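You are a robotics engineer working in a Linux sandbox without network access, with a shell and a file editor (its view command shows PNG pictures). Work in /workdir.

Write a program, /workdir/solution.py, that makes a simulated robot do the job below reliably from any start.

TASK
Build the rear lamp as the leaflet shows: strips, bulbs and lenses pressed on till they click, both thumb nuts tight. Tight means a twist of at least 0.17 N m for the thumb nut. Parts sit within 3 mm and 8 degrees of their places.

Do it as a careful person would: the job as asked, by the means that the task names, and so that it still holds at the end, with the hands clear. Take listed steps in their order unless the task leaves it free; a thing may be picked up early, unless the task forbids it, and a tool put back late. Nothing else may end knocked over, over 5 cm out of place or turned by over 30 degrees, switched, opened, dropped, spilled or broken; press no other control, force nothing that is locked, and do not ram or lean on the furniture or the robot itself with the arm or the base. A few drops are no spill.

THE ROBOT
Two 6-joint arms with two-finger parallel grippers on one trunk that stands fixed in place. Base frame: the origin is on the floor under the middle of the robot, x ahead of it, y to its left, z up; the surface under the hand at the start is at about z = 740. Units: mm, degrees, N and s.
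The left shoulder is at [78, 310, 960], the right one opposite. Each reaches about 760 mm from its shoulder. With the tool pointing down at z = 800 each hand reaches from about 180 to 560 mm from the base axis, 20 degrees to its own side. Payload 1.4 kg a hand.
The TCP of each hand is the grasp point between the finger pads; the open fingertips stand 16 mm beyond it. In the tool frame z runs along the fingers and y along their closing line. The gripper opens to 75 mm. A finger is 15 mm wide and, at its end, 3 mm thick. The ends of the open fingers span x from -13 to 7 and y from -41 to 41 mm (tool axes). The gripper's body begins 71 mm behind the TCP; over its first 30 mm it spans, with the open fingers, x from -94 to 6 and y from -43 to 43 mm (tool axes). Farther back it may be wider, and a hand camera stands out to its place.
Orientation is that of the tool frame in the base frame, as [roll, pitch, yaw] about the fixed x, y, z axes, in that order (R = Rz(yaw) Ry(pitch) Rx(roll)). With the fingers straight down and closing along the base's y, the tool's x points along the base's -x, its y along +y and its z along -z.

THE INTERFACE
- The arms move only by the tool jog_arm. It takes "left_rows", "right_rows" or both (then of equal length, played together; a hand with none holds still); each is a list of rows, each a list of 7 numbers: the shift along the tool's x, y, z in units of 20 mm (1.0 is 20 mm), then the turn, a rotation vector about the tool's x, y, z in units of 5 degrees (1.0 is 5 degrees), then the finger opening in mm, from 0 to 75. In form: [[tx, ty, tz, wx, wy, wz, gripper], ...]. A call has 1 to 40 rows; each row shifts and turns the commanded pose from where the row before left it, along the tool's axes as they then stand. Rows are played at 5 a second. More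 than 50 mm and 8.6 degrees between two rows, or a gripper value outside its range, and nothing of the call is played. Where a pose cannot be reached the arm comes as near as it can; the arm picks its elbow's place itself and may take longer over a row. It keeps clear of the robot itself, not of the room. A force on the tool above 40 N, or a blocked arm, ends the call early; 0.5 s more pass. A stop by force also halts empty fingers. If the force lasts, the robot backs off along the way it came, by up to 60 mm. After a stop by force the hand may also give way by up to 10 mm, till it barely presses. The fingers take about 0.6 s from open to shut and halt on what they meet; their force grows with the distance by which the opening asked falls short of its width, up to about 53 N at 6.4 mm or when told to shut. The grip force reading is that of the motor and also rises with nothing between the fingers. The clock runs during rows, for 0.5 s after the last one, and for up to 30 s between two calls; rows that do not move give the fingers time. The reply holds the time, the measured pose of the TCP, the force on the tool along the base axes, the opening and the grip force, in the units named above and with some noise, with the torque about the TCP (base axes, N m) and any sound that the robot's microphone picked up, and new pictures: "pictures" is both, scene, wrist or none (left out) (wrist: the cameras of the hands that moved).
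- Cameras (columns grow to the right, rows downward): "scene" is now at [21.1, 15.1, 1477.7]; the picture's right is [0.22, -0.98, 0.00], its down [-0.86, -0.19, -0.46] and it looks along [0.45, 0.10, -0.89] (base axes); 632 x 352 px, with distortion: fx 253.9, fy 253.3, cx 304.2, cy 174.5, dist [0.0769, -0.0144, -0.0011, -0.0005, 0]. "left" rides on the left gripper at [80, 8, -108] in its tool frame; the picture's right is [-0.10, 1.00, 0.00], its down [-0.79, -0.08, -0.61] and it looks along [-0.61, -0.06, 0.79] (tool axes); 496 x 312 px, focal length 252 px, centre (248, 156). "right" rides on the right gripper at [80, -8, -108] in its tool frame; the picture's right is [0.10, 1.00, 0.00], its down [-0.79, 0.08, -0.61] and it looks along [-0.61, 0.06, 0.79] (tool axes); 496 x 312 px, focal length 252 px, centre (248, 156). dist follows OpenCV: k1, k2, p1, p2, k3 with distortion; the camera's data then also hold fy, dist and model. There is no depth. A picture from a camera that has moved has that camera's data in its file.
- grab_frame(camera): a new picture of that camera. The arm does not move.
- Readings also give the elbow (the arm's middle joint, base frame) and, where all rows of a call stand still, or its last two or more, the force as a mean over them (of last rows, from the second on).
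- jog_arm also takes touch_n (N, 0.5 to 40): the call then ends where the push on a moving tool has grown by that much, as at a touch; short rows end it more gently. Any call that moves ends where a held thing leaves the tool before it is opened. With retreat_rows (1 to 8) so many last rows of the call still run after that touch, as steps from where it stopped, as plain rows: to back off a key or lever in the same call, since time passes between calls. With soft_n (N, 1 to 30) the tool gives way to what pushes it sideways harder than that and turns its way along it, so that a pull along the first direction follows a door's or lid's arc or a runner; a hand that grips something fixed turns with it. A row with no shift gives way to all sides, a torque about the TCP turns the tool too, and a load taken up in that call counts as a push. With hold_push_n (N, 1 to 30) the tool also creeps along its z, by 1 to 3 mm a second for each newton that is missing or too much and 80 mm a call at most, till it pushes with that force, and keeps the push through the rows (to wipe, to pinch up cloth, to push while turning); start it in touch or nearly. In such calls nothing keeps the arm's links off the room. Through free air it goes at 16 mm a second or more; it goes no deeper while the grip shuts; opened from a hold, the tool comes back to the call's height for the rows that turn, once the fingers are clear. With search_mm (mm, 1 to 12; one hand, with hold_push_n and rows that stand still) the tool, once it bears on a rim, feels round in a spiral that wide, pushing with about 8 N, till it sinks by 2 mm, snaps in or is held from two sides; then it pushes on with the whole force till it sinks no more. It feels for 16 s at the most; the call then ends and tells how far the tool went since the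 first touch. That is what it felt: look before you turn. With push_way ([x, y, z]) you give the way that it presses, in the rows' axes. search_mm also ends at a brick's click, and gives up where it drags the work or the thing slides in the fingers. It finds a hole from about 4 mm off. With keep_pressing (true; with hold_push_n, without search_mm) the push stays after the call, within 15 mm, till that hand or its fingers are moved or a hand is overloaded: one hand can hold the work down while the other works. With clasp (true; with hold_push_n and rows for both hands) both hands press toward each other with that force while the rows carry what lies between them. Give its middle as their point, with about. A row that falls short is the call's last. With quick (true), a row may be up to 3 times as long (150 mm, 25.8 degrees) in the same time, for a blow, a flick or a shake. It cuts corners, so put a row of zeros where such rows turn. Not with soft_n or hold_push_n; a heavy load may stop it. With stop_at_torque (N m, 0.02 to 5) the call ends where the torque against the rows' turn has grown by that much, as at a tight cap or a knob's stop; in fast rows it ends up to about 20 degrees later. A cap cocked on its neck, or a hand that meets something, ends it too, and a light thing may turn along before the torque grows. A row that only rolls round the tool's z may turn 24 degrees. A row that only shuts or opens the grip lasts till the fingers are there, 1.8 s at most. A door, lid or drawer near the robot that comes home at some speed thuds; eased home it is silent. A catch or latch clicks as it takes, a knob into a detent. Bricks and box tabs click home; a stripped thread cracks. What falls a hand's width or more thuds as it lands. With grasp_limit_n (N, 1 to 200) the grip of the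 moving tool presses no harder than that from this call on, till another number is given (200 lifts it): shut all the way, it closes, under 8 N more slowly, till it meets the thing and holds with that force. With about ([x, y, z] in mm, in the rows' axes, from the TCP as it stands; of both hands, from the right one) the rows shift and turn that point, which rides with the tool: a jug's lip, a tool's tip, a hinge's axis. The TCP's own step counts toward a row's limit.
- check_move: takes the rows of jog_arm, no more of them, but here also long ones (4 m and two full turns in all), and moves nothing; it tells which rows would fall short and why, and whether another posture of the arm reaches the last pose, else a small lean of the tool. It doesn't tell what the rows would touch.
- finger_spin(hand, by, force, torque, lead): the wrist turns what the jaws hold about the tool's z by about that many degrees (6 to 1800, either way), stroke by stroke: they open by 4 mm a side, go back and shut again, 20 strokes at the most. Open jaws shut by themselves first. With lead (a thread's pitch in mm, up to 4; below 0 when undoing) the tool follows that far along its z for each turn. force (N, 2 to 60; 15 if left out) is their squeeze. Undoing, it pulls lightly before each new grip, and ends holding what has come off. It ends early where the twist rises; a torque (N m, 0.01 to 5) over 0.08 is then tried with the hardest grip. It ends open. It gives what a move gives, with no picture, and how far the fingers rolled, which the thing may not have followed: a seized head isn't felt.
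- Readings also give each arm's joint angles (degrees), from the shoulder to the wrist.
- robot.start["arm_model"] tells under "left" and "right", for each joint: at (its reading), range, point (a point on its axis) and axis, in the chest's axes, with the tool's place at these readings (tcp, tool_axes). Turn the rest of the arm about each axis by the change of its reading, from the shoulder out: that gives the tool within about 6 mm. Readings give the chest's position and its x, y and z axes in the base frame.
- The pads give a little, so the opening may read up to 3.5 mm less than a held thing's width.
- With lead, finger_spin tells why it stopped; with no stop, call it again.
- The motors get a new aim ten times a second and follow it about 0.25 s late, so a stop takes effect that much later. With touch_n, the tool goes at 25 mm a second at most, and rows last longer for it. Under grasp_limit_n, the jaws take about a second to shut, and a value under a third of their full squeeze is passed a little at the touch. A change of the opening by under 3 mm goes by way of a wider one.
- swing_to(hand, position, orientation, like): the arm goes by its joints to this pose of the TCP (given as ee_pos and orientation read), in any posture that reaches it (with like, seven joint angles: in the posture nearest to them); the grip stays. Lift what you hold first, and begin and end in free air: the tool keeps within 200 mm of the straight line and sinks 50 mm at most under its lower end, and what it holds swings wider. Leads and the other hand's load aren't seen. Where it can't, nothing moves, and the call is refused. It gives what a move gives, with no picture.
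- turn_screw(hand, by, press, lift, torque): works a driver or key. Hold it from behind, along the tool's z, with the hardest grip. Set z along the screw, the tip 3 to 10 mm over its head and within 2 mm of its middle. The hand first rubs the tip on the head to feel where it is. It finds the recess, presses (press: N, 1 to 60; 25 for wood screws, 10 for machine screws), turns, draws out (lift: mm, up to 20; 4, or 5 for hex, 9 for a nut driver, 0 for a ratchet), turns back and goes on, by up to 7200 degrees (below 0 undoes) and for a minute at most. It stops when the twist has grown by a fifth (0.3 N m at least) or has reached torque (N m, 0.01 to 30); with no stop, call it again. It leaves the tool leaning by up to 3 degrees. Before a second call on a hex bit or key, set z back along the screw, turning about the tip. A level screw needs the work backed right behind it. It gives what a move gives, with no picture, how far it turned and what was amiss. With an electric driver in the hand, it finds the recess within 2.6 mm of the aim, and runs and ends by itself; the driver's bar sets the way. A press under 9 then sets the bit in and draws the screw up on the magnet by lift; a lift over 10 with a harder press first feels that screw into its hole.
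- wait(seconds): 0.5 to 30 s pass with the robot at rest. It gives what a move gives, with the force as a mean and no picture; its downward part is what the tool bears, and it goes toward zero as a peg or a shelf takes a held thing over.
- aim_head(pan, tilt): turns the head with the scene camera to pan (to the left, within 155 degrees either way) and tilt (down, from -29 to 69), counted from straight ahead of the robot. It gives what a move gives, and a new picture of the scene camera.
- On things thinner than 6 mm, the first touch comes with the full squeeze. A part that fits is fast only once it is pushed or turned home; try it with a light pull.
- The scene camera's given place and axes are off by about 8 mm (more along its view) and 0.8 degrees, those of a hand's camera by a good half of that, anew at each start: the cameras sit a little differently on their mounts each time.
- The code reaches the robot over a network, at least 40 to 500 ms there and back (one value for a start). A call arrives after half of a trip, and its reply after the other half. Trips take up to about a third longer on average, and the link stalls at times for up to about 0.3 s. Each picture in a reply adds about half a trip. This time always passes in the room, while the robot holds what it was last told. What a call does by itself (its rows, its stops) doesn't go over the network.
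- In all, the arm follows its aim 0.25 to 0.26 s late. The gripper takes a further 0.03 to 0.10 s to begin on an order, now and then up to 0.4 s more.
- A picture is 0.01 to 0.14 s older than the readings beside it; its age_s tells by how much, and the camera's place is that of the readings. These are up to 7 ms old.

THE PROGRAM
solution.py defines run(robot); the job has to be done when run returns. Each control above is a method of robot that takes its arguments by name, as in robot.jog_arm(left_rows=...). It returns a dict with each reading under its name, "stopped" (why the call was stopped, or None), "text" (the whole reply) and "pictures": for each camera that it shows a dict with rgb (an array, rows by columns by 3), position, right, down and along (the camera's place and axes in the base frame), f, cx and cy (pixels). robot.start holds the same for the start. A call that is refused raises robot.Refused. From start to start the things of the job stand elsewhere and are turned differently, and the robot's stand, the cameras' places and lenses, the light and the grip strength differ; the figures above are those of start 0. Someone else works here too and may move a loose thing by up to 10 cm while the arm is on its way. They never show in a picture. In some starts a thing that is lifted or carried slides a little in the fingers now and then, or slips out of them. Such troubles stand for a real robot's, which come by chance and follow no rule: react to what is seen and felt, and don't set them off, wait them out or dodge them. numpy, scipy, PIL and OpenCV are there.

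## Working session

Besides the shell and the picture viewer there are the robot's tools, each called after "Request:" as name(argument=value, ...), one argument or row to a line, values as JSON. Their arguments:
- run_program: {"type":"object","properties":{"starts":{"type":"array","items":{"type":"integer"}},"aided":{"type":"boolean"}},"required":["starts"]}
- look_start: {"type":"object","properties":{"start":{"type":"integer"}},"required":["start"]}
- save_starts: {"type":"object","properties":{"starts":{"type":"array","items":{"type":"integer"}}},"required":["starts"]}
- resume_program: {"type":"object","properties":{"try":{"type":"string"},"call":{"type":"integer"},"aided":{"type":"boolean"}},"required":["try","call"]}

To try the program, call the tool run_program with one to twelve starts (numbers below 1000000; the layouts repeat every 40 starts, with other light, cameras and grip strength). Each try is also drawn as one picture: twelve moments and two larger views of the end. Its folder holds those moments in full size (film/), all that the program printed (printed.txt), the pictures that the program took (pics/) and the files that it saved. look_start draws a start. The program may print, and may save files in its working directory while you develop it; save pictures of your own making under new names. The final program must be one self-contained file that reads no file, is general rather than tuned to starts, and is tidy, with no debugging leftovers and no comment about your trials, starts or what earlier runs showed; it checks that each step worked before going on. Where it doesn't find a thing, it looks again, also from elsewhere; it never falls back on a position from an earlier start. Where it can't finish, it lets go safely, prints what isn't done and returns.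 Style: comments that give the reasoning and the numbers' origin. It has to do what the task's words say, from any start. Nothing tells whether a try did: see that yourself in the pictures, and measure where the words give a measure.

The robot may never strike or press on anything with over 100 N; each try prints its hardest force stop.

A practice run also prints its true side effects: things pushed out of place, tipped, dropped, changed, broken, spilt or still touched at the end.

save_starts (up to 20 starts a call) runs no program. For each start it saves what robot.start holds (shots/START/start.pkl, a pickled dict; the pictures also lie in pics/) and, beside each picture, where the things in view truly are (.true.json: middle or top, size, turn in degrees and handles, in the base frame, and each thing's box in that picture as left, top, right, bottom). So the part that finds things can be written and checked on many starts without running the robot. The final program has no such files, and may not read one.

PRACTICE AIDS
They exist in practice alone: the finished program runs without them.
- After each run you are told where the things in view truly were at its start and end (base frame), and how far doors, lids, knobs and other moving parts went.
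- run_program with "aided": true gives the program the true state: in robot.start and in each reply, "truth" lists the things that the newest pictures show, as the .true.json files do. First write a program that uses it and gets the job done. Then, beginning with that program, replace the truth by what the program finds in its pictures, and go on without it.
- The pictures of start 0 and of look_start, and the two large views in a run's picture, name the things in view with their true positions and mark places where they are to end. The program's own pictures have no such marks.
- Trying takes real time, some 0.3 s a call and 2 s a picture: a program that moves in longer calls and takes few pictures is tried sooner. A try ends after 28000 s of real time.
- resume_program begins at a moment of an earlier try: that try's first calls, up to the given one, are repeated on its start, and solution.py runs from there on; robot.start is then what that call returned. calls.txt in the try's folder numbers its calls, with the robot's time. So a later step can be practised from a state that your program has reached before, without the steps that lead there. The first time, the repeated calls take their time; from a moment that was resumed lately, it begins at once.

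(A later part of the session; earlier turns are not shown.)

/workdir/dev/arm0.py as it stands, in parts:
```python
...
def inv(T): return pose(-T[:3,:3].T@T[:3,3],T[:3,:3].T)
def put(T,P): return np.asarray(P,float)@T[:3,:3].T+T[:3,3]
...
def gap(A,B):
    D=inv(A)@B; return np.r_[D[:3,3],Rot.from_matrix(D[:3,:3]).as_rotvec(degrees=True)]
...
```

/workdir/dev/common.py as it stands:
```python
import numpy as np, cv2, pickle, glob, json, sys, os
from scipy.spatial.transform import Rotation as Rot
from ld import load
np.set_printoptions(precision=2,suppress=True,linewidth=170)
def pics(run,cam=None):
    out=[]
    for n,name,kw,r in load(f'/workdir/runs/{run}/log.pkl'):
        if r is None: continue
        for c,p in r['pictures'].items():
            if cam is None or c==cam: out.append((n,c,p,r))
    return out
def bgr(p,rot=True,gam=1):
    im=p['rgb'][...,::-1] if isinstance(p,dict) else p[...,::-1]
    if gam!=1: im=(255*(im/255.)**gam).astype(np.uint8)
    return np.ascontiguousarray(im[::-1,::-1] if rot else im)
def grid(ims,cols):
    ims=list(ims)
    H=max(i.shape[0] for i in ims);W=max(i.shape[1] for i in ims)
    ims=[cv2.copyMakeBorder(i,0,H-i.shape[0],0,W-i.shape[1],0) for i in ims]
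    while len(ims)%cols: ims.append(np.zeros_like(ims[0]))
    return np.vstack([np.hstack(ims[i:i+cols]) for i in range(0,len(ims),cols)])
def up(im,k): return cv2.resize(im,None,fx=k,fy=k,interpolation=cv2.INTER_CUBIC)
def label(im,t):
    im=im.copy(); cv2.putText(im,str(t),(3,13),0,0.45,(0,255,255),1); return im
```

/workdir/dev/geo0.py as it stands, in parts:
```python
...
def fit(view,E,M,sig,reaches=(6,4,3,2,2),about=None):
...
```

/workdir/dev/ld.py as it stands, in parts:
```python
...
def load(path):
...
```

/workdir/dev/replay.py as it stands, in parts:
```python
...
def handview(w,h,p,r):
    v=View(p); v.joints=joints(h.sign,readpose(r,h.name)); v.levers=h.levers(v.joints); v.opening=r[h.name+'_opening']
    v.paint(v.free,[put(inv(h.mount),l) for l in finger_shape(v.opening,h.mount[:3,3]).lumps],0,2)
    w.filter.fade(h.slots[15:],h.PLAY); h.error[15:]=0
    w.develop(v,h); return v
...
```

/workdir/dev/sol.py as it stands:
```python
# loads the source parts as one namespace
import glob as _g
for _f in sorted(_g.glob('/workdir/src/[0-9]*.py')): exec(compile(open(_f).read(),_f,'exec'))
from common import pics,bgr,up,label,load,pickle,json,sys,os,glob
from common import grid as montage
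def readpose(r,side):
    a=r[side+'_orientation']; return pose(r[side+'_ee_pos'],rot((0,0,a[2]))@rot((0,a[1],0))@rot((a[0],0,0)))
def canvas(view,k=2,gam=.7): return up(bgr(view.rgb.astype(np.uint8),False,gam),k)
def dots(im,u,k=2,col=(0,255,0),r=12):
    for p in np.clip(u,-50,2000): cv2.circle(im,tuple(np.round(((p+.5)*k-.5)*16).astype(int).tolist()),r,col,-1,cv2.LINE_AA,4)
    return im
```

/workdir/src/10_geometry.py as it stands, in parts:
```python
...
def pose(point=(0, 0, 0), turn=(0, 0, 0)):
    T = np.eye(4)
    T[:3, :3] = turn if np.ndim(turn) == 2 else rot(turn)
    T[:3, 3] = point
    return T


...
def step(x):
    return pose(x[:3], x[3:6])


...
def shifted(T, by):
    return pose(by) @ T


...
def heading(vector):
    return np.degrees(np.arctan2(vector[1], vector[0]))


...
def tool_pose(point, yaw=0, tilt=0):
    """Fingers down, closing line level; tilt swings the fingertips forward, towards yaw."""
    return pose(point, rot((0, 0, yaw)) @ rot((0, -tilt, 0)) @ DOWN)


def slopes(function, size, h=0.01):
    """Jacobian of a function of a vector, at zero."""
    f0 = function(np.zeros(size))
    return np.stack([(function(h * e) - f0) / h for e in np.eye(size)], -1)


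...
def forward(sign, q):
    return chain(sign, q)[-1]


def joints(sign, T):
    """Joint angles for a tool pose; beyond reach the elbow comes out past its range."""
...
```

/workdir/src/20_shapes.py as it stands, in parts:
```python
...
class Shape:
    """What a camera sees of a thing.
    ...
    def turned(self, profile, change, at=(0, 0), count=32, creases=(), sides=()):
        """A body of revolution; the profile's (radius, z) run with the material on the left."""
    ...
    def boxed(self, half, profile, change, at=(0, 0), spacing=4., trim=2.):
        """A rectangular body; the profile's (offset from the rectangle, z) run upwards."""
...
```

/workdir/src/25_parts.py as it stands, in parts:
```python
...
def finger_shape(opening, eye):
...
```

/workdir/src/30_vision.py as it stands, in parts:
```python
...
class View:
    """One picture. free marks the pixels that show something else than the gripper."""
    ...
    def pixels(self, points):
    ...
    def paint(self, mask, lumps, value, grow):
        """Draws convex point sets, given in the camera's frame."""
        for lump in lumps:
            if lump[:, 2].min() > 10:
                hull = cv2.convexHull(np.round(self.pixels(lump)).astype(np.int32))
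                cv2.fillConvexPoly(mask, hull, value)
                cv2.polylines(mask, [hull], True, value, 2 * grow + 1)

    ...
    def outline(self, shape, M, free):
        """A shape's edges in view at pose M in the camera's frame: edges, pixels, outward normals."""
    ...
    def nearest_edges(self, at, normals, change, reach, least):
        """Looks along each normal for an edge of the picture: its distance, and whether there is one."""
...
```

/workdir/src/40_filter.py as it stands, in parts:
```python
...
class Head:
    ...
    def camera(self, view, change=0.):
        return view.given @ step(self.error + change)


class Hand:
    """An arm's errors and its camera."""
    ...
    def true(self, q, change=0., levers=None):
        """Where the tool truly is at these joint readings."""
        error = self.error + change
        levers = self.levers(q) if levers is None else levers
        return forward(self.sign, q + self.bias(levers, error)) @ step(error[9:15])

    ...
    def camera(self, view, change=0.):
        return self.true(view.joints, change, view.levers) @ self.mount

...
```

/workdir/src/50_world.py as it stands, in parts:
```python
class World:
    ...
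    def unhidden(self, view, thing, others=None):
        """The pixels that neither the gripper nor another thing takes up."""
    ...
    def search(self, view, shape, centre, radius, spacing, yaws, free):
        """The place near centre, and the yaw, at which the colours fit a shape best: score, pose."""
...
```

```bash
cd /workdir/dev; cat > t11.py <<'E'
from replay import *
CAL=pickle.load(open('cal6.pkl','rb')); out={}; ims=[]
for st,(w,hands) in CAL.items():
    tr=[t for t in pics(f'006_start{st}','scene')[1][3]['truth'] if t['name']=='lamp housing'][0]
    for side,h in hands.items():
        obs=[]
        for n,c,p,r in pics(f'006_start{st}',side)[4:]:
            v=handview(w,h,p,r); free=w.unhidden(v,None,[]); H=w.housing
            M=inv(h.camera(v))@H.T
            if len(v.outline(H.shape,M,free)[0])<100: continue
            y=heading(H.T[:3,0]); s,start=w.search(v,H.shape,H.T[:3,3],20,2,y+np.arange(-3,4),free)
            best=None
            for x0 in (np.zeros(6),gap(H.T,start)):
                x,post,share,cnt=v.fit(H.shape,M,np.diag(np.square([15,15,10,2,2,2.])),free,(8,6,4,3,2,2),60,start=x0)
                if best is None or share>best[2]: best=x,post,share,cnt
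            x,post,share,cnt=best
            if share>.6: obs.append((n,v.joints,v.levers,M@step(x),post,share))
            if st==43 and n in (9,12,14,15): ims.append(dots(canvas(v,1.6),v.outline(H.shape,M@step(x),free)[1],1.6)); print(n,share)
        out[st,side]=(tr,h.mount,obs); print(st,side,len(obs))
pickle.dump(out,open('obs6.pkl','wb')); cv2.imwrite('../v/a.png',montage(ims,2))
E
OMP_NUM_THREADS=1 python3 t11.py; cat > t12.py <<'E'
from sol import *
from scipy.optimize import least_squares
np.set_printoptions(legacy='1.25')
O=pickle.load(open('obs6.pkl','rb'))
for model,sig in (('joints',[3]*6+[.01]*3+[.5]*3+[.2]*3),('joints+sag',[3]*6+[1]*3+[.5]*3+[.2]*3),('tool',[.01]*9+[10]*3+[4]*3),('all',[3]*6+[1]*3+[10]*3+[4]*3)):
  print(model); sig=np.array(sig)
  for (st,side),(tr,X,obs) in O.items():
    h=Hand(side); h.mount=X
    def res(z,raw=False):
        H=pose((*tr['centre'][:2],740),(0,0,tr['yaw']))@pose((z[15],z[16],0),(0,0,z[17])); R=[]
        for n,q,lev,M,post,sh in obs:
            h.error[:15]=z[:15]; T=h.true(q,0,lev); To=H@inv(M)@inv(X)
            if raw: R.append(gap(T,To)); continue
            if n not in C:
                A=slopes(lambda d:gap(M,inv(h.true(q,np.r_[np.zeros(15),d],lev)@X)@H),6)
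                C[n]=np.linalg.cholesky(np.linalg.inv(post+A@np.diag(np.square(h.PLAY))@A.T+np.diag([.04]*3+[.002]*3))).T
            R.append(C[n]@gap(M,inv(T@X)@H))
        return np.array(R) if raw else np.r_[np.concatenate(R),z/np.r_[sig,.4,.4,.3]]
    C={}; z=least_squares(res,np.zeros(18),diff_step=None).x; C={}; z=least_squares(res,z).x
    print(st,side[0],len(obs),'chi %.2f'%np.sqrt(np.mean(res(z)[:-18]**2)),z[:15].round(1))
E
OMP_NUM_THREADS=1 python3 t12.py
```

```text
41 left 8
41 right 10
9 0.7192982456140351
12 0.55
14 0.5159574468085106
15 0.5958188153310104
43 left 13
43 right 8
44 left 12
44 right 7
47 left 16
47 right 1
55 left 10
55 right 19
64 left 13
64 right 13
joints
41 l 8 chi 1.14 [-0.7 -0.7  1.1 -0.8 -1.1  1.1 -0.   0.  -0.   0.5 -0.1  0.7 -0.   0.   0. ]
41 r 10 chi 2.39 [ 1.3 -0.7  1.9 -2.8  2.6  3.6  0.   0.  -0.   0.6  0.2  1.3 -0.  -0.2 -0. ]
43 l 13 chi 3.88 [ 1.5 -1.2  0.2 -2.4  2.   3.9  0.   0.   0.   2.3  0.3  0.5  0.5 -0.9 -0. ]
43 r 8 chi 1.39 [-0.3 -1.4  2.3 -2.5 -0.9  2.8  0.   0.   0.   0.5  0.4  0.5  0.3 -0.3 -0. ]
44 l 12 chi 2.66 [ 0.2 -2.1  2.2 -3.3  0.4  2.1  0.  -0.  -0.   0.9  0.6  0.1  0.5 -0.4 -0.1]
44 r 7 chi 2.36 [ 2.2 -2.3  3.9 -5.6  2.5  1.8  0.   0.  -0.   1.8 -0.1  0.9 -0.2 -0.8  0. ]
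47 l 16 chi 4.39 [-1.7  2.1 -1.7  6.2 -1.2  0.6 -0.  -0.   0.  -0.4 -1.5  3.4 -0.1  0.8  0.2]
47 r 1 chi 0.43 [-7.5 -0.8  2.2  0.4 -1.8 -4.2 -0.   0.   0.   0.  -0.1  0.  -0.  -0.  -0. ]
55 l 10 chi 1.99 [-0.7 -0.1  0.7 -0.1 -1.1  0.4 -0.  -0.  -0.   0.8 -0.2  1.2  0.1 -0.3  0. ]
55 r 19 chi 2.19 [ 0.2  0.4  0.2 -0.3  0.7 -4.1 -0.   0.  -0.   0.9  0.4  3.3 -0.  -0.  -0.1]
64 l 13 chi 2.17 [ 0.4 -1.1  1.5 -2.3  0.   0.8  0.  -0.   0.   0.8  0.5  0.8  0.2 -0.4 -0.1]
64 r 13 chi 1.87 [ 0.2 -0.1  0.5 -0.1  1.5  2.4 -0.   0.  -0.   0.5 -0.4  1.6 -0.1 -0.1  0.1]
joints+sag
41 l 8 chi 1.10 [-0.7 -0.   0.7 -0.8 -1.1  1.1 -0.8  0.6 -0.5  0.5 -0.1  0.5  0.   0.   0. ]
41 r 10 chi 2.22 [ 1.4 -2.8  2.1 -2.8  2.6  3.7  1.7  0.1 -0.8  0.7  0.1  1.6  0.  -0.2 -0. ]
43 l 13 chi 3.81 [ 1.5 -3.4  1.  -2.6  2.1  4.   1.9 -0.5  1.   2.1  0.1  1.4  0.4 -0.6 -0. ]
43 r 8 chi 1.26 [-0.3 -3.2  2.4 -2.5 -0.9  2.7  1.5  0.  -0.1  0.5  0.4  0.6  0.4 -0.2 -0. ]
44 l 12 chi 2.66 [ 0.2 -2.9  3.  -3.2  0.4  2.1  1.  -1.2  0.3  1.   0.6  0.5  0.5 -0.4 -0.1]
44 r 7 chi 2.24 [ 2.2 -4.7  4.  -5.6  2.5  1.8  2.1  0.2 -0.7  1.7 -0.1  1.1 -0.1 -0.7  0. ]
47 l 16 chi 4.29 [-1.7  6.2 -2.3  6.8 -1.3  0.5 -3.2 -0.9  1.2 -0.2 -1.5  2.7 -0.1  0.3  0.2]
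47 r 1 chi 0.43 [-7.5 -0.8  2.1  0.4 -1.7 -4.2 -0.1  0.1  0.   0.  -0.1  0.  -0.  -0.  -0. ]
55 l 10 chi 1.98 [-0.7  0.4  0.6 -0.  -1.1  0.4 -0.4  0.  -0.2  0.8 -0.2  1.   0.1 -0.3  0. ]
55 r 19 chi 2.12 [ 0.2  1.7 -1.7 -0.3  0.7 -4.2 -1.2  2.8 -2.1  0.7  0.4  2.6 -0.1 -0.1 -0.1]
64 l 13 chi 2.15 [ 0.4 -2.   2.  -2.2  0.   0.8  1.  -0.7  0.6  0.9  0.5  1.3  0.1 -0.3 -0.1]
64 r 13 chi 1.83 [ 0.2  0.4 -0.4 -0.1  1.5  2.4 -0.4  1.6 -1.   0.5 -0.4  1.4 -0.1 -0.1  0.1]
tool
41 l 8 chi 1.48 [-0.  -0.   0.   0.  -0.   0.  -0.   0.   0.   1.9 -1.8  2.1  1.  -0.2 -1.5]
41 r 10 chi 3.67 [ 0.  -0.  -0.  -0.   0.   0.  -0.  -0.  -0.  -1.6  1.1  4.3  1.7 -1.6  2.1]
43 l 13 chi 4.89 [ 0.  -0.  -0.  -0.   0.   0.  -0.  -0.  -0.  -7.8 -4.  -3.6 -1.3 -3.8 -2.8]
43 r 8 chi 1.95 [-0.  -0.  -0.  -0.  -0.   0.  -0.  -0.   0.  -0.8  3.8 -0.2 -0.5 -1.8  3.3]
44 l 12 chi 3.22 [ 0.  -0.  -0.  -0.   0.   0.  -0.  -0.  -0.  -2.9 -0.4  0.7  0.2 -3.3 -2.2]
44 r 7 chi 5.23 [ 0.  -0.  -0.  -0.   0.  -0.  -0.  -0.  -0.  -5.4  3.2  1.5  1.1 -4.5 -0.6]
47 l 16 chi 6.12 [-0.   0.   0.   0.  -0.   0.   0.   0.   0.  18.7 -0.3  5.   0.9  6.6 -1. ]
47 r 1 chi 0.35 [ -0.    0.    0.    0.    0.   -0.    0.    0.    0.   11.9 -31.    6.8  -2.3   1.6   3.1]
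55 l 10 chi 2.21 [-0.  -0.   0.   0.  -0.   0.  -0.   0.   0.   4.2 -0.3  3.   1.   0.2 -0.7]
55 r 19 chi 2.11 [ 0.  -0.  -0.   0.   0.  -0.  -0.  -0.  -0.   1.6 -3.7  7.   0.5  0.2 -4.4]
64 l 13 chi 2.43 [ 0.  -0.  -0.  -0.   0.   0.  -0.  -0.  -0.  -2.1 -1.3  1.7  0.3 -2.2 -0.7]
64 r 13 chi 2.04 [ 0.  -0.   0.   0.   0.   0.  -0.   0.   0.   2.7 -1.8  2.8  1.2  0.2  2.3]
all
41 l 8 chi 1.03 [-0.7 -0.8  0.2 -0.4 -1.1  0.4 -0.   0.7  0.2  1.7 -0.8  2.8  0.1  0.2 -0.6]
41 r 10 chi 1.98 [ 1.3 -4.5  1.6 -1.9  2.6  1.4  2.4  0.5  0.6  2.1  2.5 10.  -0.   0.   2.1]
43 l 13 chi 3.74 [ 1.7 -4.3  0.5 -2.3  2.6  1.7  2.2 -0.3  2.8  6.1 -2.5  5.9  0.9 -0.1 -2.6]
43 r 8 chi 1.14 [-0.4 -4.1  2.3 -2.3 -1.1  1.   1.8  0.3  0.3  1.3  1.4  5.   0.6 -0.1  1.6]
44 l 12 chi 2.65 [ 0.3 -3.2  2.6 -2.9  0.7  0.9  1.4 -1.   0.8  1.8 -0.5  1.3  0.8 -0.4 -1.4]
44 r 7 chi 1.99 [ 2.3 -5.8  2.7 -4.3  2.7  0.9  2.4  0.8  0.5  4.2  1.4 10.6 -0.3 -0.6  1.4]
47 l 16 chi 4.18 [-1.9  5.4 -3.2  7.4 -1.   0.3 -2.9 -0.1  2.8  0.8 -3.6  7.9  0.2  0.5 -0. ]
47 r 1 chi 0.14 [ -4.2   0.3   1.2   0.5   1.   -0.9   0.    0.1   0.    2.6 -10.7   1.6  -3.2  -0.5  -0.3]
55 l 10 chi 1.89 [-0.7 -0.5  0.3  0.4 -0.9  0.1  0.   0.1  0.9  1.9 -0.8  5.4  0.2 -0.1 -0.1]
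55 r 19 chi 1.96 [ 0.2 -0.1 -1.8  0.2  0.7 -1.6 -0.3  2.9 -0.1  1.7 -1.3  9.4 -0.2  0.3 -2.7]
64 l 13 chi 2.10 [ 0.4 -3.   1.7 -1.8 -0.   0.3  1.7 -0.6  1.8  1.7  0.5  3.9  0.  -0.2 -0.6]
64 r 13 chi 1.75 [ 0.2 -0.8 -0.7  0.4  1.5  0.9  0.1  1.8  0.4  1.1  0.6  6.1  0.  -0.   1.6]
```

```bash
cd /workdir/dev; cat > t13.py <<'E'
from sol import *
np.set_printoptions(legacy='1.25',precision=1)
O=pickle.load(open('obs6.pkl','rb'))
for (st,side) in ((47,'left'),(43,'left'),(44,'left'),(55,'right')):
    tr,X,obs=O[st,side]; s=1 if side=='left' else -1; H=pose((*tr['centre'][:2],740),(0,0,tr['yaw'])); print(st,side)
    for n,q,lev,M,post,sh in obs:
        To=H@inv(M)@inv(X); T=forward(s,q); g=gap(T,To)
        print(n,'%.2f'%sh,'q',q.round(0),'pitch %.0f'%(q[1]+q[2]+q[3]-180),'dq',joints(s,To)-q,'world',To[:3,3]-T[:3,3],g[3:],'sd %.1f'%np.sqrt(post[3:,3:].diagonal().max()))
E
OMP_NUM_THREADS=1 python3 t13.py
```

```text
47 left
8 0.94 q [-35.   7. 104.  69.  90.   0.] pitch -0 dq [ 2.2  4.  -2.1  4.6 -1.9  3.7] world [  1.9 -20.4  -4.5] [ 1.6  6.5 -1.6] sd 0.2
9 0.88 q [  6.   7. 104.  69.  90.   1.] pitch 0 dq [-1.5  5.4 -4.3  5.6 -0.9 -0.1] world [-3.8  4.4 -2.4] [ 0.9  6.8 -1.5] sd 0.2
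10 0.90 q [ 46.   7. 104.  69.  90.   1.] pitch 0 dq [-4.1  4.  -1.6  5.   0.1 -2.5] world [ 4.2 24.2 -5.8] [ 0.3  7.4 -1.6] sd 0.2
11 0.81 q [11. 34. 78. 67. 90. -0.] pitch -0 dq [-1.6  6.  -7.8  8.5 -0.8 -0.1] world [-3.   9.  -2.1] [ 0.9  6.6 -1.5] sd 0.2
12 0.80 q [ 9. 34. 89. 50. 97. 48.] pitch -6 dq [-1.3  5.7 -7.2  8.3 -0.8 -0. ] world [-4.4  7.7 -7.5] [-4.7  5.1 -0.5] sd 0.1
13 0.93 q [ 12.  34.  89.  50.  83. -48.] pitch -6 dq [-1.8  5.8 -7.6  8.9 -0.7 -0.4] world [-4.5 11.9 -7. ] [ 5.5  4.1 -2.4] sd 0.2
14 0.79 q [  1.   8. 126.  22.  90.  -0.] pitch -24 dq [-1.   6.5 -4.6  5.1 -1.5  0. ] world [ -4.    1.4 -17.9] [ 1.2  6.9 -1. ] sd 0.1
17 0.87 q [19. 54. 59. 58. 91.  3.] pitch -10 dq [ -1.7   7.1 -11.2  11.3  -0.7  -0.5] world [-6.4 15.5 -7. ] [ 0.1  7.2 -1.1] sd 0.1
18 0.85 q [ 21.  39.  91.  25. 102.  25.] pitch -25 dq [-2.2  5.6 -8.   9.  -1.2 -1. ] world [  1.1  16.4 -13.9] [-2.5  6.4  0.3] sd 0.1
19 0.84 q [ 17.  39.  91.  24.  78. -24.] pitch -25 dq [-1.8  5.9 -8.3 10.2 -1.1 -0.7] world [ -3.3  13.8 -15.2] [ 3.4  6.4 -2.7] sd 0.1
20 0.88 q [15. 53. 61. 56. 91.  3.] pitch -10 dq [ -1.5   7.  -11.1  11.2  -0.8  -0.3] world [-7.  12.4 -6.8] [ 0.2  7.1 -1.1] sd 0.1
21 0.89 q [ 17.  39.  91.  25. 102.  24.] pitch -25 dq [-2.1  6.  -8.3  9.6 -1.3 -0.7] world [ -2.3  15.3 -16. ] [-2.6  7.1  0.3] sd 0.1
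22 0.89 q [ 12.  39.  92.  24.  78. -24.] pitch -25 dq [-1.6  6.  -8.5 10.2 -1.1 -0.3] world [ -4.2  11.2 -15.4] [ 3.4  6.4 -2.8] sd 0.1
26 0.85 q [-4. 53. 61. 56. 93. 16.] pitch -10 dq [ -0.6   7.5 -10.8  11.7  -1.1   0.9] world [-14.2  -0.3 -12. ] [-1.4  8.4 -1.1] sd 0.1
29 1.00 q [-25.  40.  83.  47.  90.  -1.] pitch -10 dq [ 0.6  6.4 -9.9 11.  -1.6  2.1] world [ -0.8 -12.1  -2.8] [ 1.7  7.5 -1.6] sd 0.2
37 0.92 q [-44.  12. 125.  34.  87. -17.] pitch -9 dq [ 4.6  7.8 -3.2  1.4 -3.   5.8] world [ 20.9 -29.3 -24.6] [ 4.9  5.3 -1.6] sd 0.2
43 left
8 0.73 q [-35.   8. 104.  69.  90.   0.] pitch 0 dq [-0.9 -3.2  1.4 -2.6  2.5  0.8] world [-2.1 11.5  6.9] [-2.5 -4.5 -1.7] sd 0.3
9 0.72 q [  5.   8. 103.  69.  90.  -0.] pitch 0 dq [ 0.5 -5.8  6.  -5.9  1.2  2.2] world [-2.7  0.  -2.1] [-1.1 -5.7 -1.7] sd 0.2
10 0.72 q [ 45.   7. 104.  69.  90.  -0.] pitch 0 dq [ 3.7 -3.9  4.  -5.4  1.8  5.3] world [ -8.4 -14.2  -1.9] [-1.4 -5.4 -1.7] sd 0.3
11 0.66 q [13. 50. 52. 79. 90.  0.] pitch -0 dq [  0.9  -7.5  12.5 -10.2   1.4   2.8] world [-3.  -4.  -0.1] [-1.2 -5.2 -2. ] sd 0.2
13 0.75 q [ 14.  47.  67.  59.  83. -48.] pitch -7 dq [ 0.9 -4.4  6.9 -6.3  1.8  2.9] world [-2.4 -3.   4. ] [-3.8 -1.4 -1.5] sd 0.2
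17 0.71 q [ 39.  43.  79.  49.  88. -14.] pitch -9 dq [ 3.  -3.3  5.6 -6.5  3.4  5.6] world [ -9.5 -14.9   0.9] [-3.5 -3.5 -2.5] sd 0.2
18 0.73 q [ 40.  32. 102.  20. 102.  25.] pitch -25 dq [ 2.2 -3.5  5.  -6.1  2.1  3.9] world [ -7.  -12.5   9. ] [ 1.3 -4.8 -3. ] sd 0.2
21 0.71 q [31. 30. 99. 40. 91.  3.] pitch -10 dq [ 2.6 -4.1  5.7 -6.6  2.2  4.4] world [ -6.2 -12.9   3.6] [-1.2 -5.2 -2. ] sd 0.2
22 0.61 q [ 34.  22. 119.  14. 102.  25.] pitch -25 dq [ 1.7 -2.8  2.  -2.5  1.2  4.1] world [ -1.8 -11.9  11.8] [ 1.2 -3.4 -3.3] sd 0.2
23 0.75 q [ 29.  21. 119.  14.  78. -25.] pitch -25 dq [ 1.6 -2.9  1.  -1.   1.1  3.8] world [ -3.1 -10.1  14.5] [-1.3 -2.2 -1.8] sd 0.2
25 0.71 q [ 26.   9. 129.  32.  90.  -3.] pitch -10 dq [ 1.2 -3.6  2.2 -2.4  0.3  2.8] world [ 0.1 -7.7  7.9] [-0.2 -3.9 -1.6] sd 0.3
27 0.65 q [ -2.  22. 112.  36.  89.  -5.] pitch -10 dq [-0.4 -3.1  4.1 -5.3  0.6  1.2] world [2.9 3.  1.7] [-1.  -4.3 -1.5] sd 0.2
36 0.70 q [-32.   9. 129.  32.  88. -14.] pitch -10 dq [ 0.4 -6.8  0.5  4.2  5.1  3.6] world [-12.5   4.6  27.9] [-5.4 -1.1 -3.3] sd 0.5
44 left
8 0.88 q [-35.   8. 103.  69.  90.   0.] pitch 0 dq [-2.6 -3.2  3.9 -4.1 -1.6 -0.2] world [-4.9  5.5 -3.8] [ 1.5 -3.4 -2.3] sd 0.2
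9 0.85 q [  5.   7. 104.  69.  90.  -0.] pitch 0 dq [-0.3 -4.2  4.3 -3.7 -0.1  2. ] world [-4.  -0.2 -1. ] [ 0.2 -3.6 -2.3] sd 0.2
10 0.83 q [ 45.   6. 105.  68.  90.   0.] pitch -0 dq [ 2.7 -2.8  3.5 -3.7  1.5  4.9] world [-8.4 -7.3 -3.9] [-1.3 -3.1 -2.2] sd 0.2
11 0.88 q [  9.  13. 108.  58.  90.   0.] pitch 0 dq [-0.2 -3.8  4.3 -4.   0.   2.2] world [-3.   0.  -0.9] [ 0.  -3.5 -2.4] sd 0.2
12 0.84 q [  7.  15. 118.  41.  97.  47.] pitch -7 dq [ 0.1 -3.5  4.6 -4.8  0.2  2.4] world [-0.8 -1.2  0.3] [ 2.7 -2.6 -2.8] sd 0.1
13 0.76 q [ 11.  15. 118.  41.  83. -47.] pitch -7 dq [ 0.  -3.   2.7 -2.3  0.5  2.6] world [-3.5  0.9  4.3] [-2.2 -1.3 -2.3] sd 0.2
14 0.76 q [ -1. -14. 147.  23.  90.  -0.] pitch -25 dq [-1.2 -4.4  4.  -3.5 -1.2  1.1] world [-2.4  0.6  0.5] [ 0.7 -3.9 -2.1] sd 0.1
15 0.82 q [ 19.  28. 100.  60.  90.   0.] pitch 8 dq [ 0.6 -3.4  5.  -5.6  0.5  2.9] world [-2.  -3.4 -4.3] [-0.5 -4.  -2.3] sd 0.2
17 0.84 q [ 19.   2. 138.  31.  89.  -7.] pitch -10 dq [ 0.4 -3.4  4.  -4.4  0.6  2.7] world [-2.3 -1.3 -1.8] [-0.8 -3.6 -2.2] sd 0.1
18 0.75 q [ 24.  -8. 154.  10. 103.  27.] pitch -25 dq [ 0.6 -4.1  3.7 -3.2  0.5  2.4] world [-2.8 -1.3  2.3] [ 1.4 -3.3 -2.7] sd 0.1
19 0.84 q [ 14.  -9. 154.  10.  77. -27.] pitch -25 dq [-0.2 -3.3  4.  -4.4 -0.2  1.4] world [-2.5  0.  -0.1] [-1.5 -3.4 -0.7] sd 0.1
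37 0.78 q [-45.   2. 137.  31.  87. -17.] pitch -9 dq [-2.8  0.2  2.5 -5.5 -3.2 -0.5] world [ 2.1  5.8 -9.5] [ 1.7 -3.6 -2.1] sd 0.2
55 right
36 0.87 q [-10.   7. 104.  69.  90.   0.] pitch -0 dq [-0.3 -0.2  0.8 -0.7 -0.1 -4.8] world [-1.6 -4.4 -2.8] [-0.1 -0.1 -4.5] sd 0.3
38 0.91 q [ 60.   7. 103.  69.  90.   0.] pitch 0 dq [ 0.7  0.4  1.7 -1.6  1.5 -3.7] world [ 2.9 -3.5 -8.9] [ 1.5  0.6 -4.3] sd 0.2
39 0.79 q [42. 54. 44. 82. 90. -0.] pitch -1 dq [ 0.1 -0.3  1.7 -1.2  1.1 -4.3] world [ 3.  -4.8 -5.3] [ 1.1  0.3 -4.4] sd 0.2
40 0.71 q [ 43.  48.  66.  60.  83. -48.] pitch -6 dq [ 0.1  0.8  0.2 -0.4  1.2 -4.3] world [ 4.5 -2.1 -6.4] [ 0.3  1.2 -4.4] sd 0.1
41 0.91 q [40. 47. 67. 60. 97. 48.] pitch -7 dq [ 0.3  0.2  1.3 -1.5  1.  -4.6] world [-0.5 -4.7 -7.6] [ 0.7 -0.7 -4.9] sd 0.1
42 0.83 q [52. 33. 91. 31. 90.  0.] pitch -25 dq [ 0.   1.   0.7 -1.   1.  -5.1] world [ 4.6 -5.2 -9.9] [ 1.   0.7 -5.1] sd 0.1
43 0.83 q [32. 59. 46. 83. 90. -0.] pitch 8 dq [ 0.3  1.7 -2.7  1.6  1.  -3.6] world [ 3.4 -2.4 -1.8] [ 1.   0.7 -3.9] sd 0.2
45 0.86 q [ 25.  10. 127.  33.  88. -10.] pitch -10 dq [ 1.5  2.  -0.2 -1.7  1.9 -2.3] world [ 4.3  2.3 -8. ] [ 1.6  0.4 -3.8] sd 0.3
47 0.87 q [ 15.  30. 100.  40.  90.   2.] pitch -10 dq [-0.1  0.8 -0.2 -0.5  0.2 -4.6] world [ 2.7 -4.2 -4.3] [ 0.3  0.1 -4.6] sd 0.1
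48 0.82 q [ 12.  21. 120.  14.  77. -25.] pitch -25 dq [ 1.   1.2 -0.6 -0.2  1.5 -3.4] world [ 3.3  0.9 -4.8] [ 0.7  1.  -4.2] sd 0.2
49 0.73 q [ 18.  20. 120.  14. 102.  25.] pitch -25 dq [-0.9  2.2 -0.8 -1.9 -1.2 -6.4] world [ 7.4 -5.2 -8.6] [-0.9  0.  -5.5] sd 0.2
50 0.88 q [ 15.  21. 113.  36.  92.   8.] pitch -10 dq [ 0.1  0.9 -0.2 -0.6  0.3 -4.7] world [ 2.  -3.9 -4.5] [ 0.4  0.2 -4.7] sd 0.2
51 0.72 q [ 12.  12. 132.  11.  78. -25.] pitch -25 dq [-0.6  3.1 -0.9 -2.1 -0.8 -6.3] world [ 10.5  -2.9 -10.2] [-0.5 -0.3 -5.8] sd 0.3
52 0.66 q [ 19.  12. 132.  11. 103.  25.] pitch -25 dq [ 0.3  1.9 -0.1 -1.6  0.6 -3.9] world [ 2.1 -2.  -7.8] [ 0.5 -0.1 -4.2] sd 0.2
54 0.66 q [ 14.  54.  58.  58.  88. -13.] pitch -10 dq [ 0.4  0.5  0.2 -0.8  0.3 -4.4] world [ 2.3 -0.  -5. ] [ 0.3 -0.  -4.8] sd 0.2
57 0.83 q [ 10.  13. 124.  34.  93.  18.] pitch -9 dq [ 0.3  3.  -0.4 -3.3 -0.1 -5. ] world [  9.3  -0.2 -12.9] [-0.3 -0.7 -5.3] sd 0.2
58 0.64 q [  8.   4. 142.  10.  77. -25.] pitch -25 dq [ 4.9  2.5  1.5 -6.   4.8  2.2] world [  3.9  13.6 -12.1] [ 2.9 -0.  -2.5] sd 0.3
59 0.61 q [ 15.   4. 142.  10. 103.  26.] pitch -25 dq [ 1.   2.5 -0.1 -2.3  1.  -3.3] world [ 2.7  0.9 -8.6] [ 0.5 -0.3 -4.2] sd 0.2
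62 0.80 q [  2.  14. 129.  12.  77. -25.] pitch -25 dq [ 0.8  3.6 -0.1 -4.7 -0.3 -4.3] world [ 11.8   3.2 -14.6] [-0.1 -1.2 -5.2] sd 0.3
```

View /workdir/v/a.png

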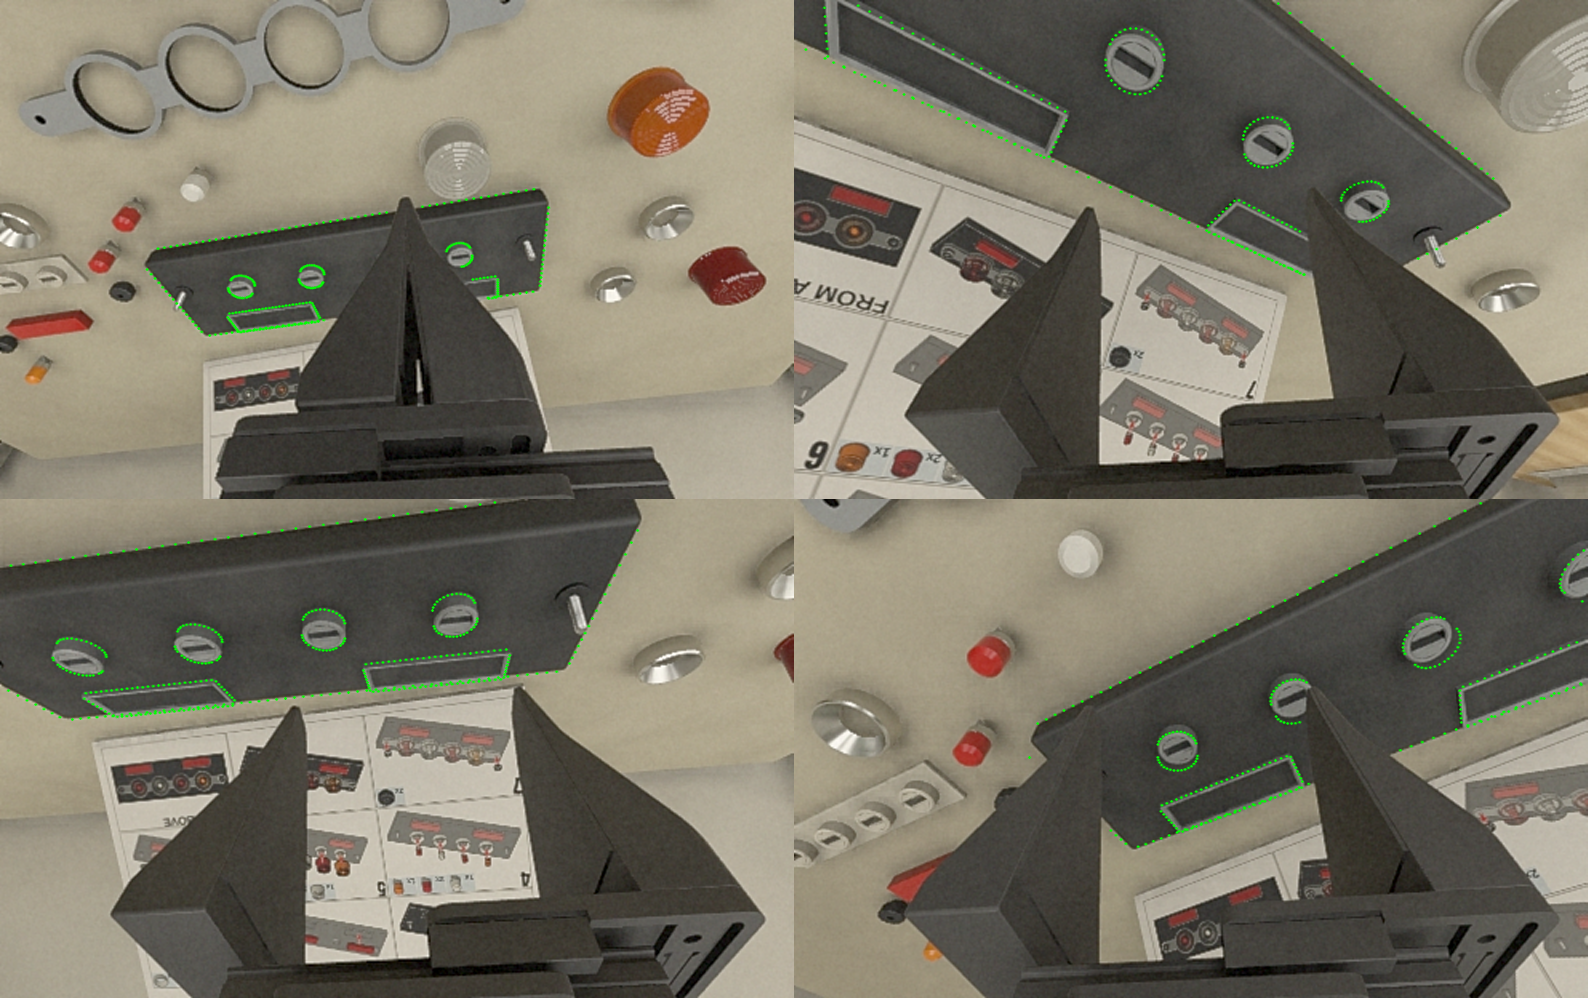

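```bash
cd /workdir/dev; cat > t14.py <<'E'
from sol import *
from scipy.optimize import least_squares
np.set_printoptions(legacy='1.25',precision=1)
O=pickle.load(open('obs6.pkl','rb'))
for model,sig in (('joints+base',[3]*6+[.01]*3+[.5]*3+[.2]*3),('joints+sag+base',[3]*6+[.5]*3+[1]*3+[.3]*3)):
  print(model); sig=np.array(sig)
  for (st,side),(tr,X,obs) in O.items():
    if len(obs)<3: continue
    h=Hand(side); h.mount=X
    def res(z,raw=False):
        H=pose((*tr['centre'][:2],740),(0,0,tr['yaw']))@pose(turn=(0,0,z[18])); H=shifted(H,-z[15:18]); R=[]
        for n,q,lev,M,post,sh in obs:
            h.error[:15]=z[:15]; T=h.true(q,0,lev)
            if n not in C:
                A=slopes(lambda d:gap(M,inv(h.true(q,np.r_[np.zeros(15),d],lev)@X)@H),6)
                C[n]=np.linalg.cholesky(np.linalg.inv(post+A@np.diag(np.square(h.PLAY))@A.T+np.diag([.04]*3+[.002]*3))).T
            R.append(C[n]@gap(M,inv(T@X)@H))
        return np.r_[np.concatenate(R),z/np.r_[sig,30,30,30,.3]]
    C={}; z=least_squares(res,np.zeros(19)).x; C={}; z=least_squares(res,z).x; r=res(z)
    S=load(f'/workdir/runs/006_start{st}/log.pkl')[0][3]; T0=readpose(S,side); e=h.true(joints(h.sign,T0))[:3,3]+z[15:18]-T0[:3,3]
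    e2=[h.true(joints(h.sign,T))[:3,3]+z[15:18]-T[:3,3] for T in (tool_pose((400,250*h.sign,800)),tool_pose((350,300*h.sign,950)))]
    print(st,side[0],len(obs),'chi %.2f'%np.sqrt(np.mean(r[:-19]**2)),z[:9],z[15:18],'start',T0[:3,3].round(0),e,*e2)
E
OMP_NUM_THREADS=1 python3 t14.py
```

```text
joints+base
41 l 8 chi 0.96 [-0.3 -1.  -0.1  0.7 -1.2  1.1 -0.   0.   0. ] [-1.4  2.1 -7.1] start [ 209.  514. 1020.] [-2.6 -2.9 -2.9] [-1.3 -0.4 -0.5] [-3.9 -0.7 -1.5]
41 r 10 chi 2.33 [ 0.6 -0.4  0.7 -2.1  2.6  3.3  0.   0.  -0. ] [-8.7  0.1 -3.7] start [272. -34. 962.] [-2.   4.6 -7.1] [-2.7  0.1 -5.9] [-2.8 -1.2 -6.5]
43 l 13 chi 2.78 [ 1.6  0.9 -2.5 -2.6  1.8  3.4  0.  -0.   0. ] [-20.4   8.9   1. ] start [ 269.  447. 1017.] [-0.9 14.8  5. ] [ 3.1 -1.8  0.7] [1.8 2.9 3.3]
43 r 8 chi 1.17 [-0.4  0.2  0.2 -2.3 -0.8  2.9  0.   0.   0. ] [-6.8 -4.3  2.3] start [ 302. -141. 1024.] [ 1.   3.2 -0.7] [ 0.7 -0.6 -1.2] [ 1.7 -1.2 -1.3]
44 l 12 chi 1.82 [ 0.2 -1.5  0.  -2.   0.3  2.5  0.  -0.   0. ] [-13.2   2.9  -7.2] start [221. 508. 962.] [-7.2  6.7 -1.4] [-1.2 -1.1  0.2] [-4.7  0.7 -1.2]
44 r 7 chi 1.67 [ 0.6 -0.9 -1.  -2.7  2.4  1.5  0.   0.   0. ] [-20.6  -1.2 -12.3] start [ 292. -414.  962.] [-8.2 -9.5 -5.3] [-1.2 -0.2 -5.8] [-5.4 -3.5 -5.9]
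47 l 16 chi 2.41 [-0.6 -1.2  0.   8.6 -1.   0.7  0.   0.   0. ] [ 28.4   2.1 -16.7] start [250. 481. 954.] [ -0.3 -21.   -6.1] [-4.   6.  -2.4] [-7.5  1.2 -3.6]
55 l 10 chi 1.77 [-1.  -0.8 -0.5  1.6 -1.1  0.3  0.  -0.   0. ] [ -1.9  -2.2 -11.6] start [300. 394. 962.] [-7.4 -2.9 -5.1] [-3.2  0.5 -3.8] [-6.7 -0.7 -4.3]
55 r 19 chi 1.95 [ 0.3 -0.8 -0.9  1.8  0.6 -4.4  0.   0.  -0. ] [  2.6   0.9 -14.9] start [ 274. -285.  963.] [-0.5 -3.5 -8. ] [ 3.5 -2.6 -6.7] [-0.3 -3.  -6.9]
64 l 13 chi 1.64 [ 0.2 -0.6 -0.6 -1.  -0.1  0.9  0.  -0.   0. ] [-9.5  3.5 -7.3] start [270. 452. 962.] [-3.4  5.3 -2.7] [-0.4  0.3 -2.2] [-2.9  1.7 -2.5]
64 r 13 chi 1.72 [-0.8 -0.6 -0.3  1.1  1.5  2.4  0.   0.   0. ] [-8.3  4.9 -8.3] start [ 349. -185.  962.] [-8.7 -2.5 -3.8] [-8.2 -2.4 -3.4] [-11.6  -1.6  -3.6]
joints+sag+base
41 l 8 chi 0.95 [-0.3 -0.8 -0.2  0.6 -1.2  1.1 -0.2  0.1  0. ] [-1.4  2.2 -7.1] start [ 209.  514. 1020.] [-2.7 -2.6 -2.9] [-1.2 -0.4 -0.4] [-3.8 -0.7 -1.5]
41 r 10 chi 2.09 [ 0.7 -3.3  0.7 -1.4  2.6  3.4  1.8  0.2  0. ] [-7.2  1.2 -8. ] start [272. -34. 962.] [-3.4  3.3 -6.1] [-2.   1.6 -4.8] [-5.   0.2 -5.6]
43 l 13 chi 2.72 [ 1.6  0.8 -2.3 -2.8  2.1  3.5  0.1 -0.   0.6] [-20.2   9.2   3.6] start [ 269.  447. 1017.] [-1.1 15.   5. ] [ 2.8 -1.8  0.7] [1.7 2.8 3.1]
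43 r 8 chi 1.11 [-0.4 -0.8  0.4 -2.3 -0.9  2.8  0.6  0.1  0.1] [-6.2 -3.6  1.4] start [ 302. -141. 1024.] [-0.1  3.2 -0.2] [ 0.5  0.  -0.6] [ 0.8 -0.5 -0.9]
44 l 12 chi 1.81 [ 0.2 -1.5  0.1 -1.9  0.4  2.5  0.1 -0.2  0.1] [-13.1   2.8  -8.3] start [221. 508. 962.] [-7.3  6.5 -1.3] [-1.1 -1.1  0.2] [-4.7  0.6 -1.1]
44 r 7 chi 1.54 [ 0.7 -2.2 -1.2 -2.5  2.5  1.6  1.   0.4  0.2] [-19.6  -0.8 -14.1] start [ 292. -414.  962.] [-8.7 -8.3 -4. ] [-0.2  0.7 -4.6] [-5.9 -2.7 -4.6]
47 l 16 chi 2.36 [-0.6 -1.6  0.1  8.5 -0.9  0.7  0.3  0.2  0.8] [ 28.9   2.2 -15.2] start [250. 481. 954.] [ -0.6 -21.4  -6. ] [-4.1  6.  -2.1] [-7.8  1.2 -3.4]
55 l 10 chi 1.71 [-1.  -1.7 -0.6  2.1 -1.   0.3  0.6 -0.2  0.3] [ -1.3  -2.5 -15.5] start [300. 394. 962.] [-8.1 -3.6 -4.8] [-2.5  0.2 -3.6] [-7.3 -1.  -4. ]
55 r 19 chi 1.88 [ 0.3 -2.3 -1.3  2.2  0.7 -4.3  0.9  0.8  0. ] [  3.4   1.4 -17.6] start [ 274. -285.  963.] [-2.1 -3.2 -8.3] [ 4.1 -2.2 -6.1] [-1.7 -2.5 -6.7]
64 l 13 chi 1.62 [ 0.2 -1.3 -0.5 -0.7 -0.1  0.9  0.5 -0.2  0.4] [-9.2  3.5 -9.3] start [270. 452. 962.] [-3.5  4.8 -2.5] [-0.3  0.3 -2.4] [-3.1  1.6 -2.4]
64 r 13 chi 1.67 [-0.7 -1.8 -0.5  1.5  1.5  2.5  0.8  0.3  0.1] [ -7.7   5.4 -11.8] start [ 349. -185.  962.] [-9.7 -2.5 -3.5] [-7.6 -1.8 -3. ] [-12.5  -1.   -3.4]
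```

```bash
cd /workdir/dev; cat > t15.py <<'E'
from replay import *
np.set_printoptions(precision=2)
O=pickle.load(open('obs6.pkl','rb'))
names='deck pitch sv sr sh sch fu fv fl fw fh hl hw bev'.split()
D=np.array([22.5,74,17.6,11.9,10.6,1.6,100,-41.2,48.3,15.5,3.3,195,62,2.5])
def model(D):
    deck,pitch,sv,sr,sh,sch,fu,fv,fl,fw,fh,hl,hw,bev=D; s=Shape()
    s.boxed((195,62),[(-9,0),(0,0),(0,deck-bev),(-bev,deck),(-9,deck)],DARKER,spacing=7,trim=8); s.edges[:,0]*=hl/195; s.edges[:,1]*=hw/62
    for k in range(4): s.turned([(0,deck),(sr,deck),(sr,deck+sh-sch),(sr-sch,deck+sh),(0,deck+sh)],LIGHTER,((k-1.5)*pitch,sv))
    for sg in (-1,1):
        n=len(s.edges); s.boxed((48,15),[(-1,deck),(0,deck),(0,deck+fh),(-1,deck+fh)],LIGHTER); s.edges[n:,:2]=s.edges[n:,:2]*(fl/48,fw/15)+(sg*fu,fv)
    s.edges=np.c_[s.edges,np.arange(len(s.edges))]
    return s
data=[]
for (st,side),(tr,X,obs) in O.items():
    P={n:(p,r) for n,c,p,r in pics(f'006_start{st}',side)}
    for n,q,lev,M,post,sh in obs:
        if norm(M[:3,3])>330: continue
        p,r=P[n]; v=View(p); v.paint(v.free,[put(inv(X),l) for l in finger_shape(r[side+'_opening'],X[:3,3]).lumps],0,2); v.free[:2]=v.free[-2:]=0; v.free[:,:2]=v.free[:,-2:]=0
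        data.append([st,n,v,M,5 if st==43 else 1])
print(len(data),sum(d[0]==43 for d in data))
free=[j for j in range(len(D)) if names[j]!='hl']
for reach in (6,6,5,4,3,3,2,2,2):
    S0=model(D); dE=[(model(D+1e-3*np.eye(len(D))[j]).edges-S0.edges)[:,:3] for j in free]
    S=np.eye(len(free))*1e-2; g=np.zeros(len(free)); st=[]; R=[]; shares=[]
    for d in data:
        v,M=d[2],d[3]; e,at,nr=v.outline(S0,M,v.free); dist,ok=v.nearest_edges(at,nr,e[:,9:12],reach,1.2); i=e[:,13].astype(int)
        f=lambda M,P:(v.pixels(put(M,P))*nr).sum(1); f0=f(M,e[:,:3])
        A=np.c_[slopes(lambda x:f(M@step(x),e[:,:3]),6),np.ones(len(e))]; B=np.stack([(f(M,e[:,:3]+q[i])-f0)/1e-3 for q in dE],1); r=-dist
        w=ok/(1+(r/(reach/3))**2)**2*d[4]; AA=np.linalg.inv(A.T@(A*w[:,None])+np.diag([1e-3]*6+[30])); AB=A.T@(B*w[:,None]); Ar=A.T@(w*r)
        S+=B.T@(B*w[:,None])-AB.T@AA@AB; g+=B.T@(w*r)-AB.T@AA@Ar; st.append((AA,AB,Ar)); R.append(r[ok]); shares.append(np.mean(ok&(abs(r)<.8)))
    dD=-np.linalg.solve(S,g); D[free]+=dD
    for d,(AA,AB,Ar) in zip(data,st): d[3]=d[3]@step(-AA@(Ar+AB@dD))
    print(round(np.median(np.abs(np.concatenate(R))),3),round(np.mean(shares),2),round(np.mean([s for s,d in zip(shares,data) if d[0]==43]),2),dict(zip(names,D.round(2).tolist())))
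pickle.dump([(d[0],d[1],d[3]) for d in data],open('hM.pkl','wb'))
ims=[dots(canvas(d[2],1.9),d[2].outline(model(D),d[3],d[2].free)[1],1.9) for d in data if (d[0],d[1]) in ((43,12),(43,14),(44,12),(44,14))]
cv2.imwrite('../v/a.png',montage(ims,2))
E
OMP_NUM_THREADS=1 python3 t15.py
```

```text
59 8
0.257 0.74 0.58 {'deck': 23.02, 'pitch': 74.3, 'sv': 17.78, 'sr': 11.94, 'sh': 9.97, 'sch': 1.29, 'fu': 100.5, 'fv': -41.22, 'fl': 48.5, 'fw': 15.39, 'fh': 3.54, 'hl': 195.0, 'hw': 61.52, 'bev': 3.05}
0.268 0.78 0.67 {'deck': 23.07, 'pitch': 74.33, 'sv': 17.79, 'sr': 11.93, 'sh': 9.89, 'sch': 1.33, 'fu': 100.52, 'fv': -41.25, 'fl': 48.5, 'fw': 15.38, 'fh': 3.64, 'hl': 195.0, 'hw': 61.44, 'bev': 3.33}
0.278 0.8 0.67 {'deck': 22.95, 'pitch': 74.33, 'sv': 17.75, 'sr': 11.96, 'sh': 9.93, 'sch': 1.28, 'fu': 100.52, 'fv': -41.29, 'fl': 48.45, 'fw': 15.36, 'fh': 3.8, 'hl': 195.0, 'hw': 61.45, 'bev': 3.2}
0.255 0.82 0.67 {'deck': 22.73, 'pitch': 74.31, 'sv': 17.76, 'sr': 12.0, 'sh': 10.02, 'sch': 1.29, 'fu': 100.5, 'fv': -41.28, 'fl': 48.43, 'fw': 15.37, 'fh': 3.92, 'hl': 195.0, 'hw': 61.51, 'bev': 3.07}
0.223 0.84 0.7 {'deck': 22.45, 'pitch': 74.29, 'sv': 17.8, 'sr': 12.02, 'sh': 10.1, 'sch': 1.32, 'fu': 100.47, 'fv': -41.26, 'fl': 48.4, 'fw': 15.38, 'fh': 4.05, 'hl': 195.0, 'hw': 61.57, 'bev': 2.97}
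0.202 0.85 0.71 {'deck': 22.27, 'pitch': 74.27, 'sv': 17.81, 'sr': 12.02, 'sh': 10.14, 'sch': 1.3, 'fu': 100.42, 'fv': -41.26, 'fl': 48.38, 'fw': 15.38, 'fh': 4.16, 'hl': 195.0, 'hw': 61.61, 'bev': 2.97}
0.183 0.85 0.71 {'deck': 22.13, 'pitch': 74.26, 'sv': 17.82, 'sr': 12.0, 'sh': 10.17, 'sch': 1.28, 'fu': 100.38, 'fv': -41.23, 'fl': 48.38, 'fw': 15.39, 'fh': 4.24, 'hl': 195.0, 'hw': 61.62, 'bev': 2.95}
0.168 0.85 0.71 {'deck': 22.08, 'pitch': 74.26, 'sv': 17.83, 'sr': 11.99, 'sh': 10.21, 'sch': 1.26, 'fu': 100.35, 'fv': -41.21, 'fl': 48.4, 'fw': 15.4, 'fh': 4.3, 'hl': 195.0, 'hw': 61.61, 'bev': 2.93}
0.163 0.85 0.72 {'deck': 22.05, 'pitch': 74.26, 'sv': 17.85, 'sr': 11.98, 'sh': 10.22, 'sch': 1.23, 'fu': 100.34, 'fv': -41.2, 'fl': 48.43, 'fw': 15.4, 'fh': 4.34, 'hl': 195.0, 'hw': 61.61, 'bev': 2.89}
```

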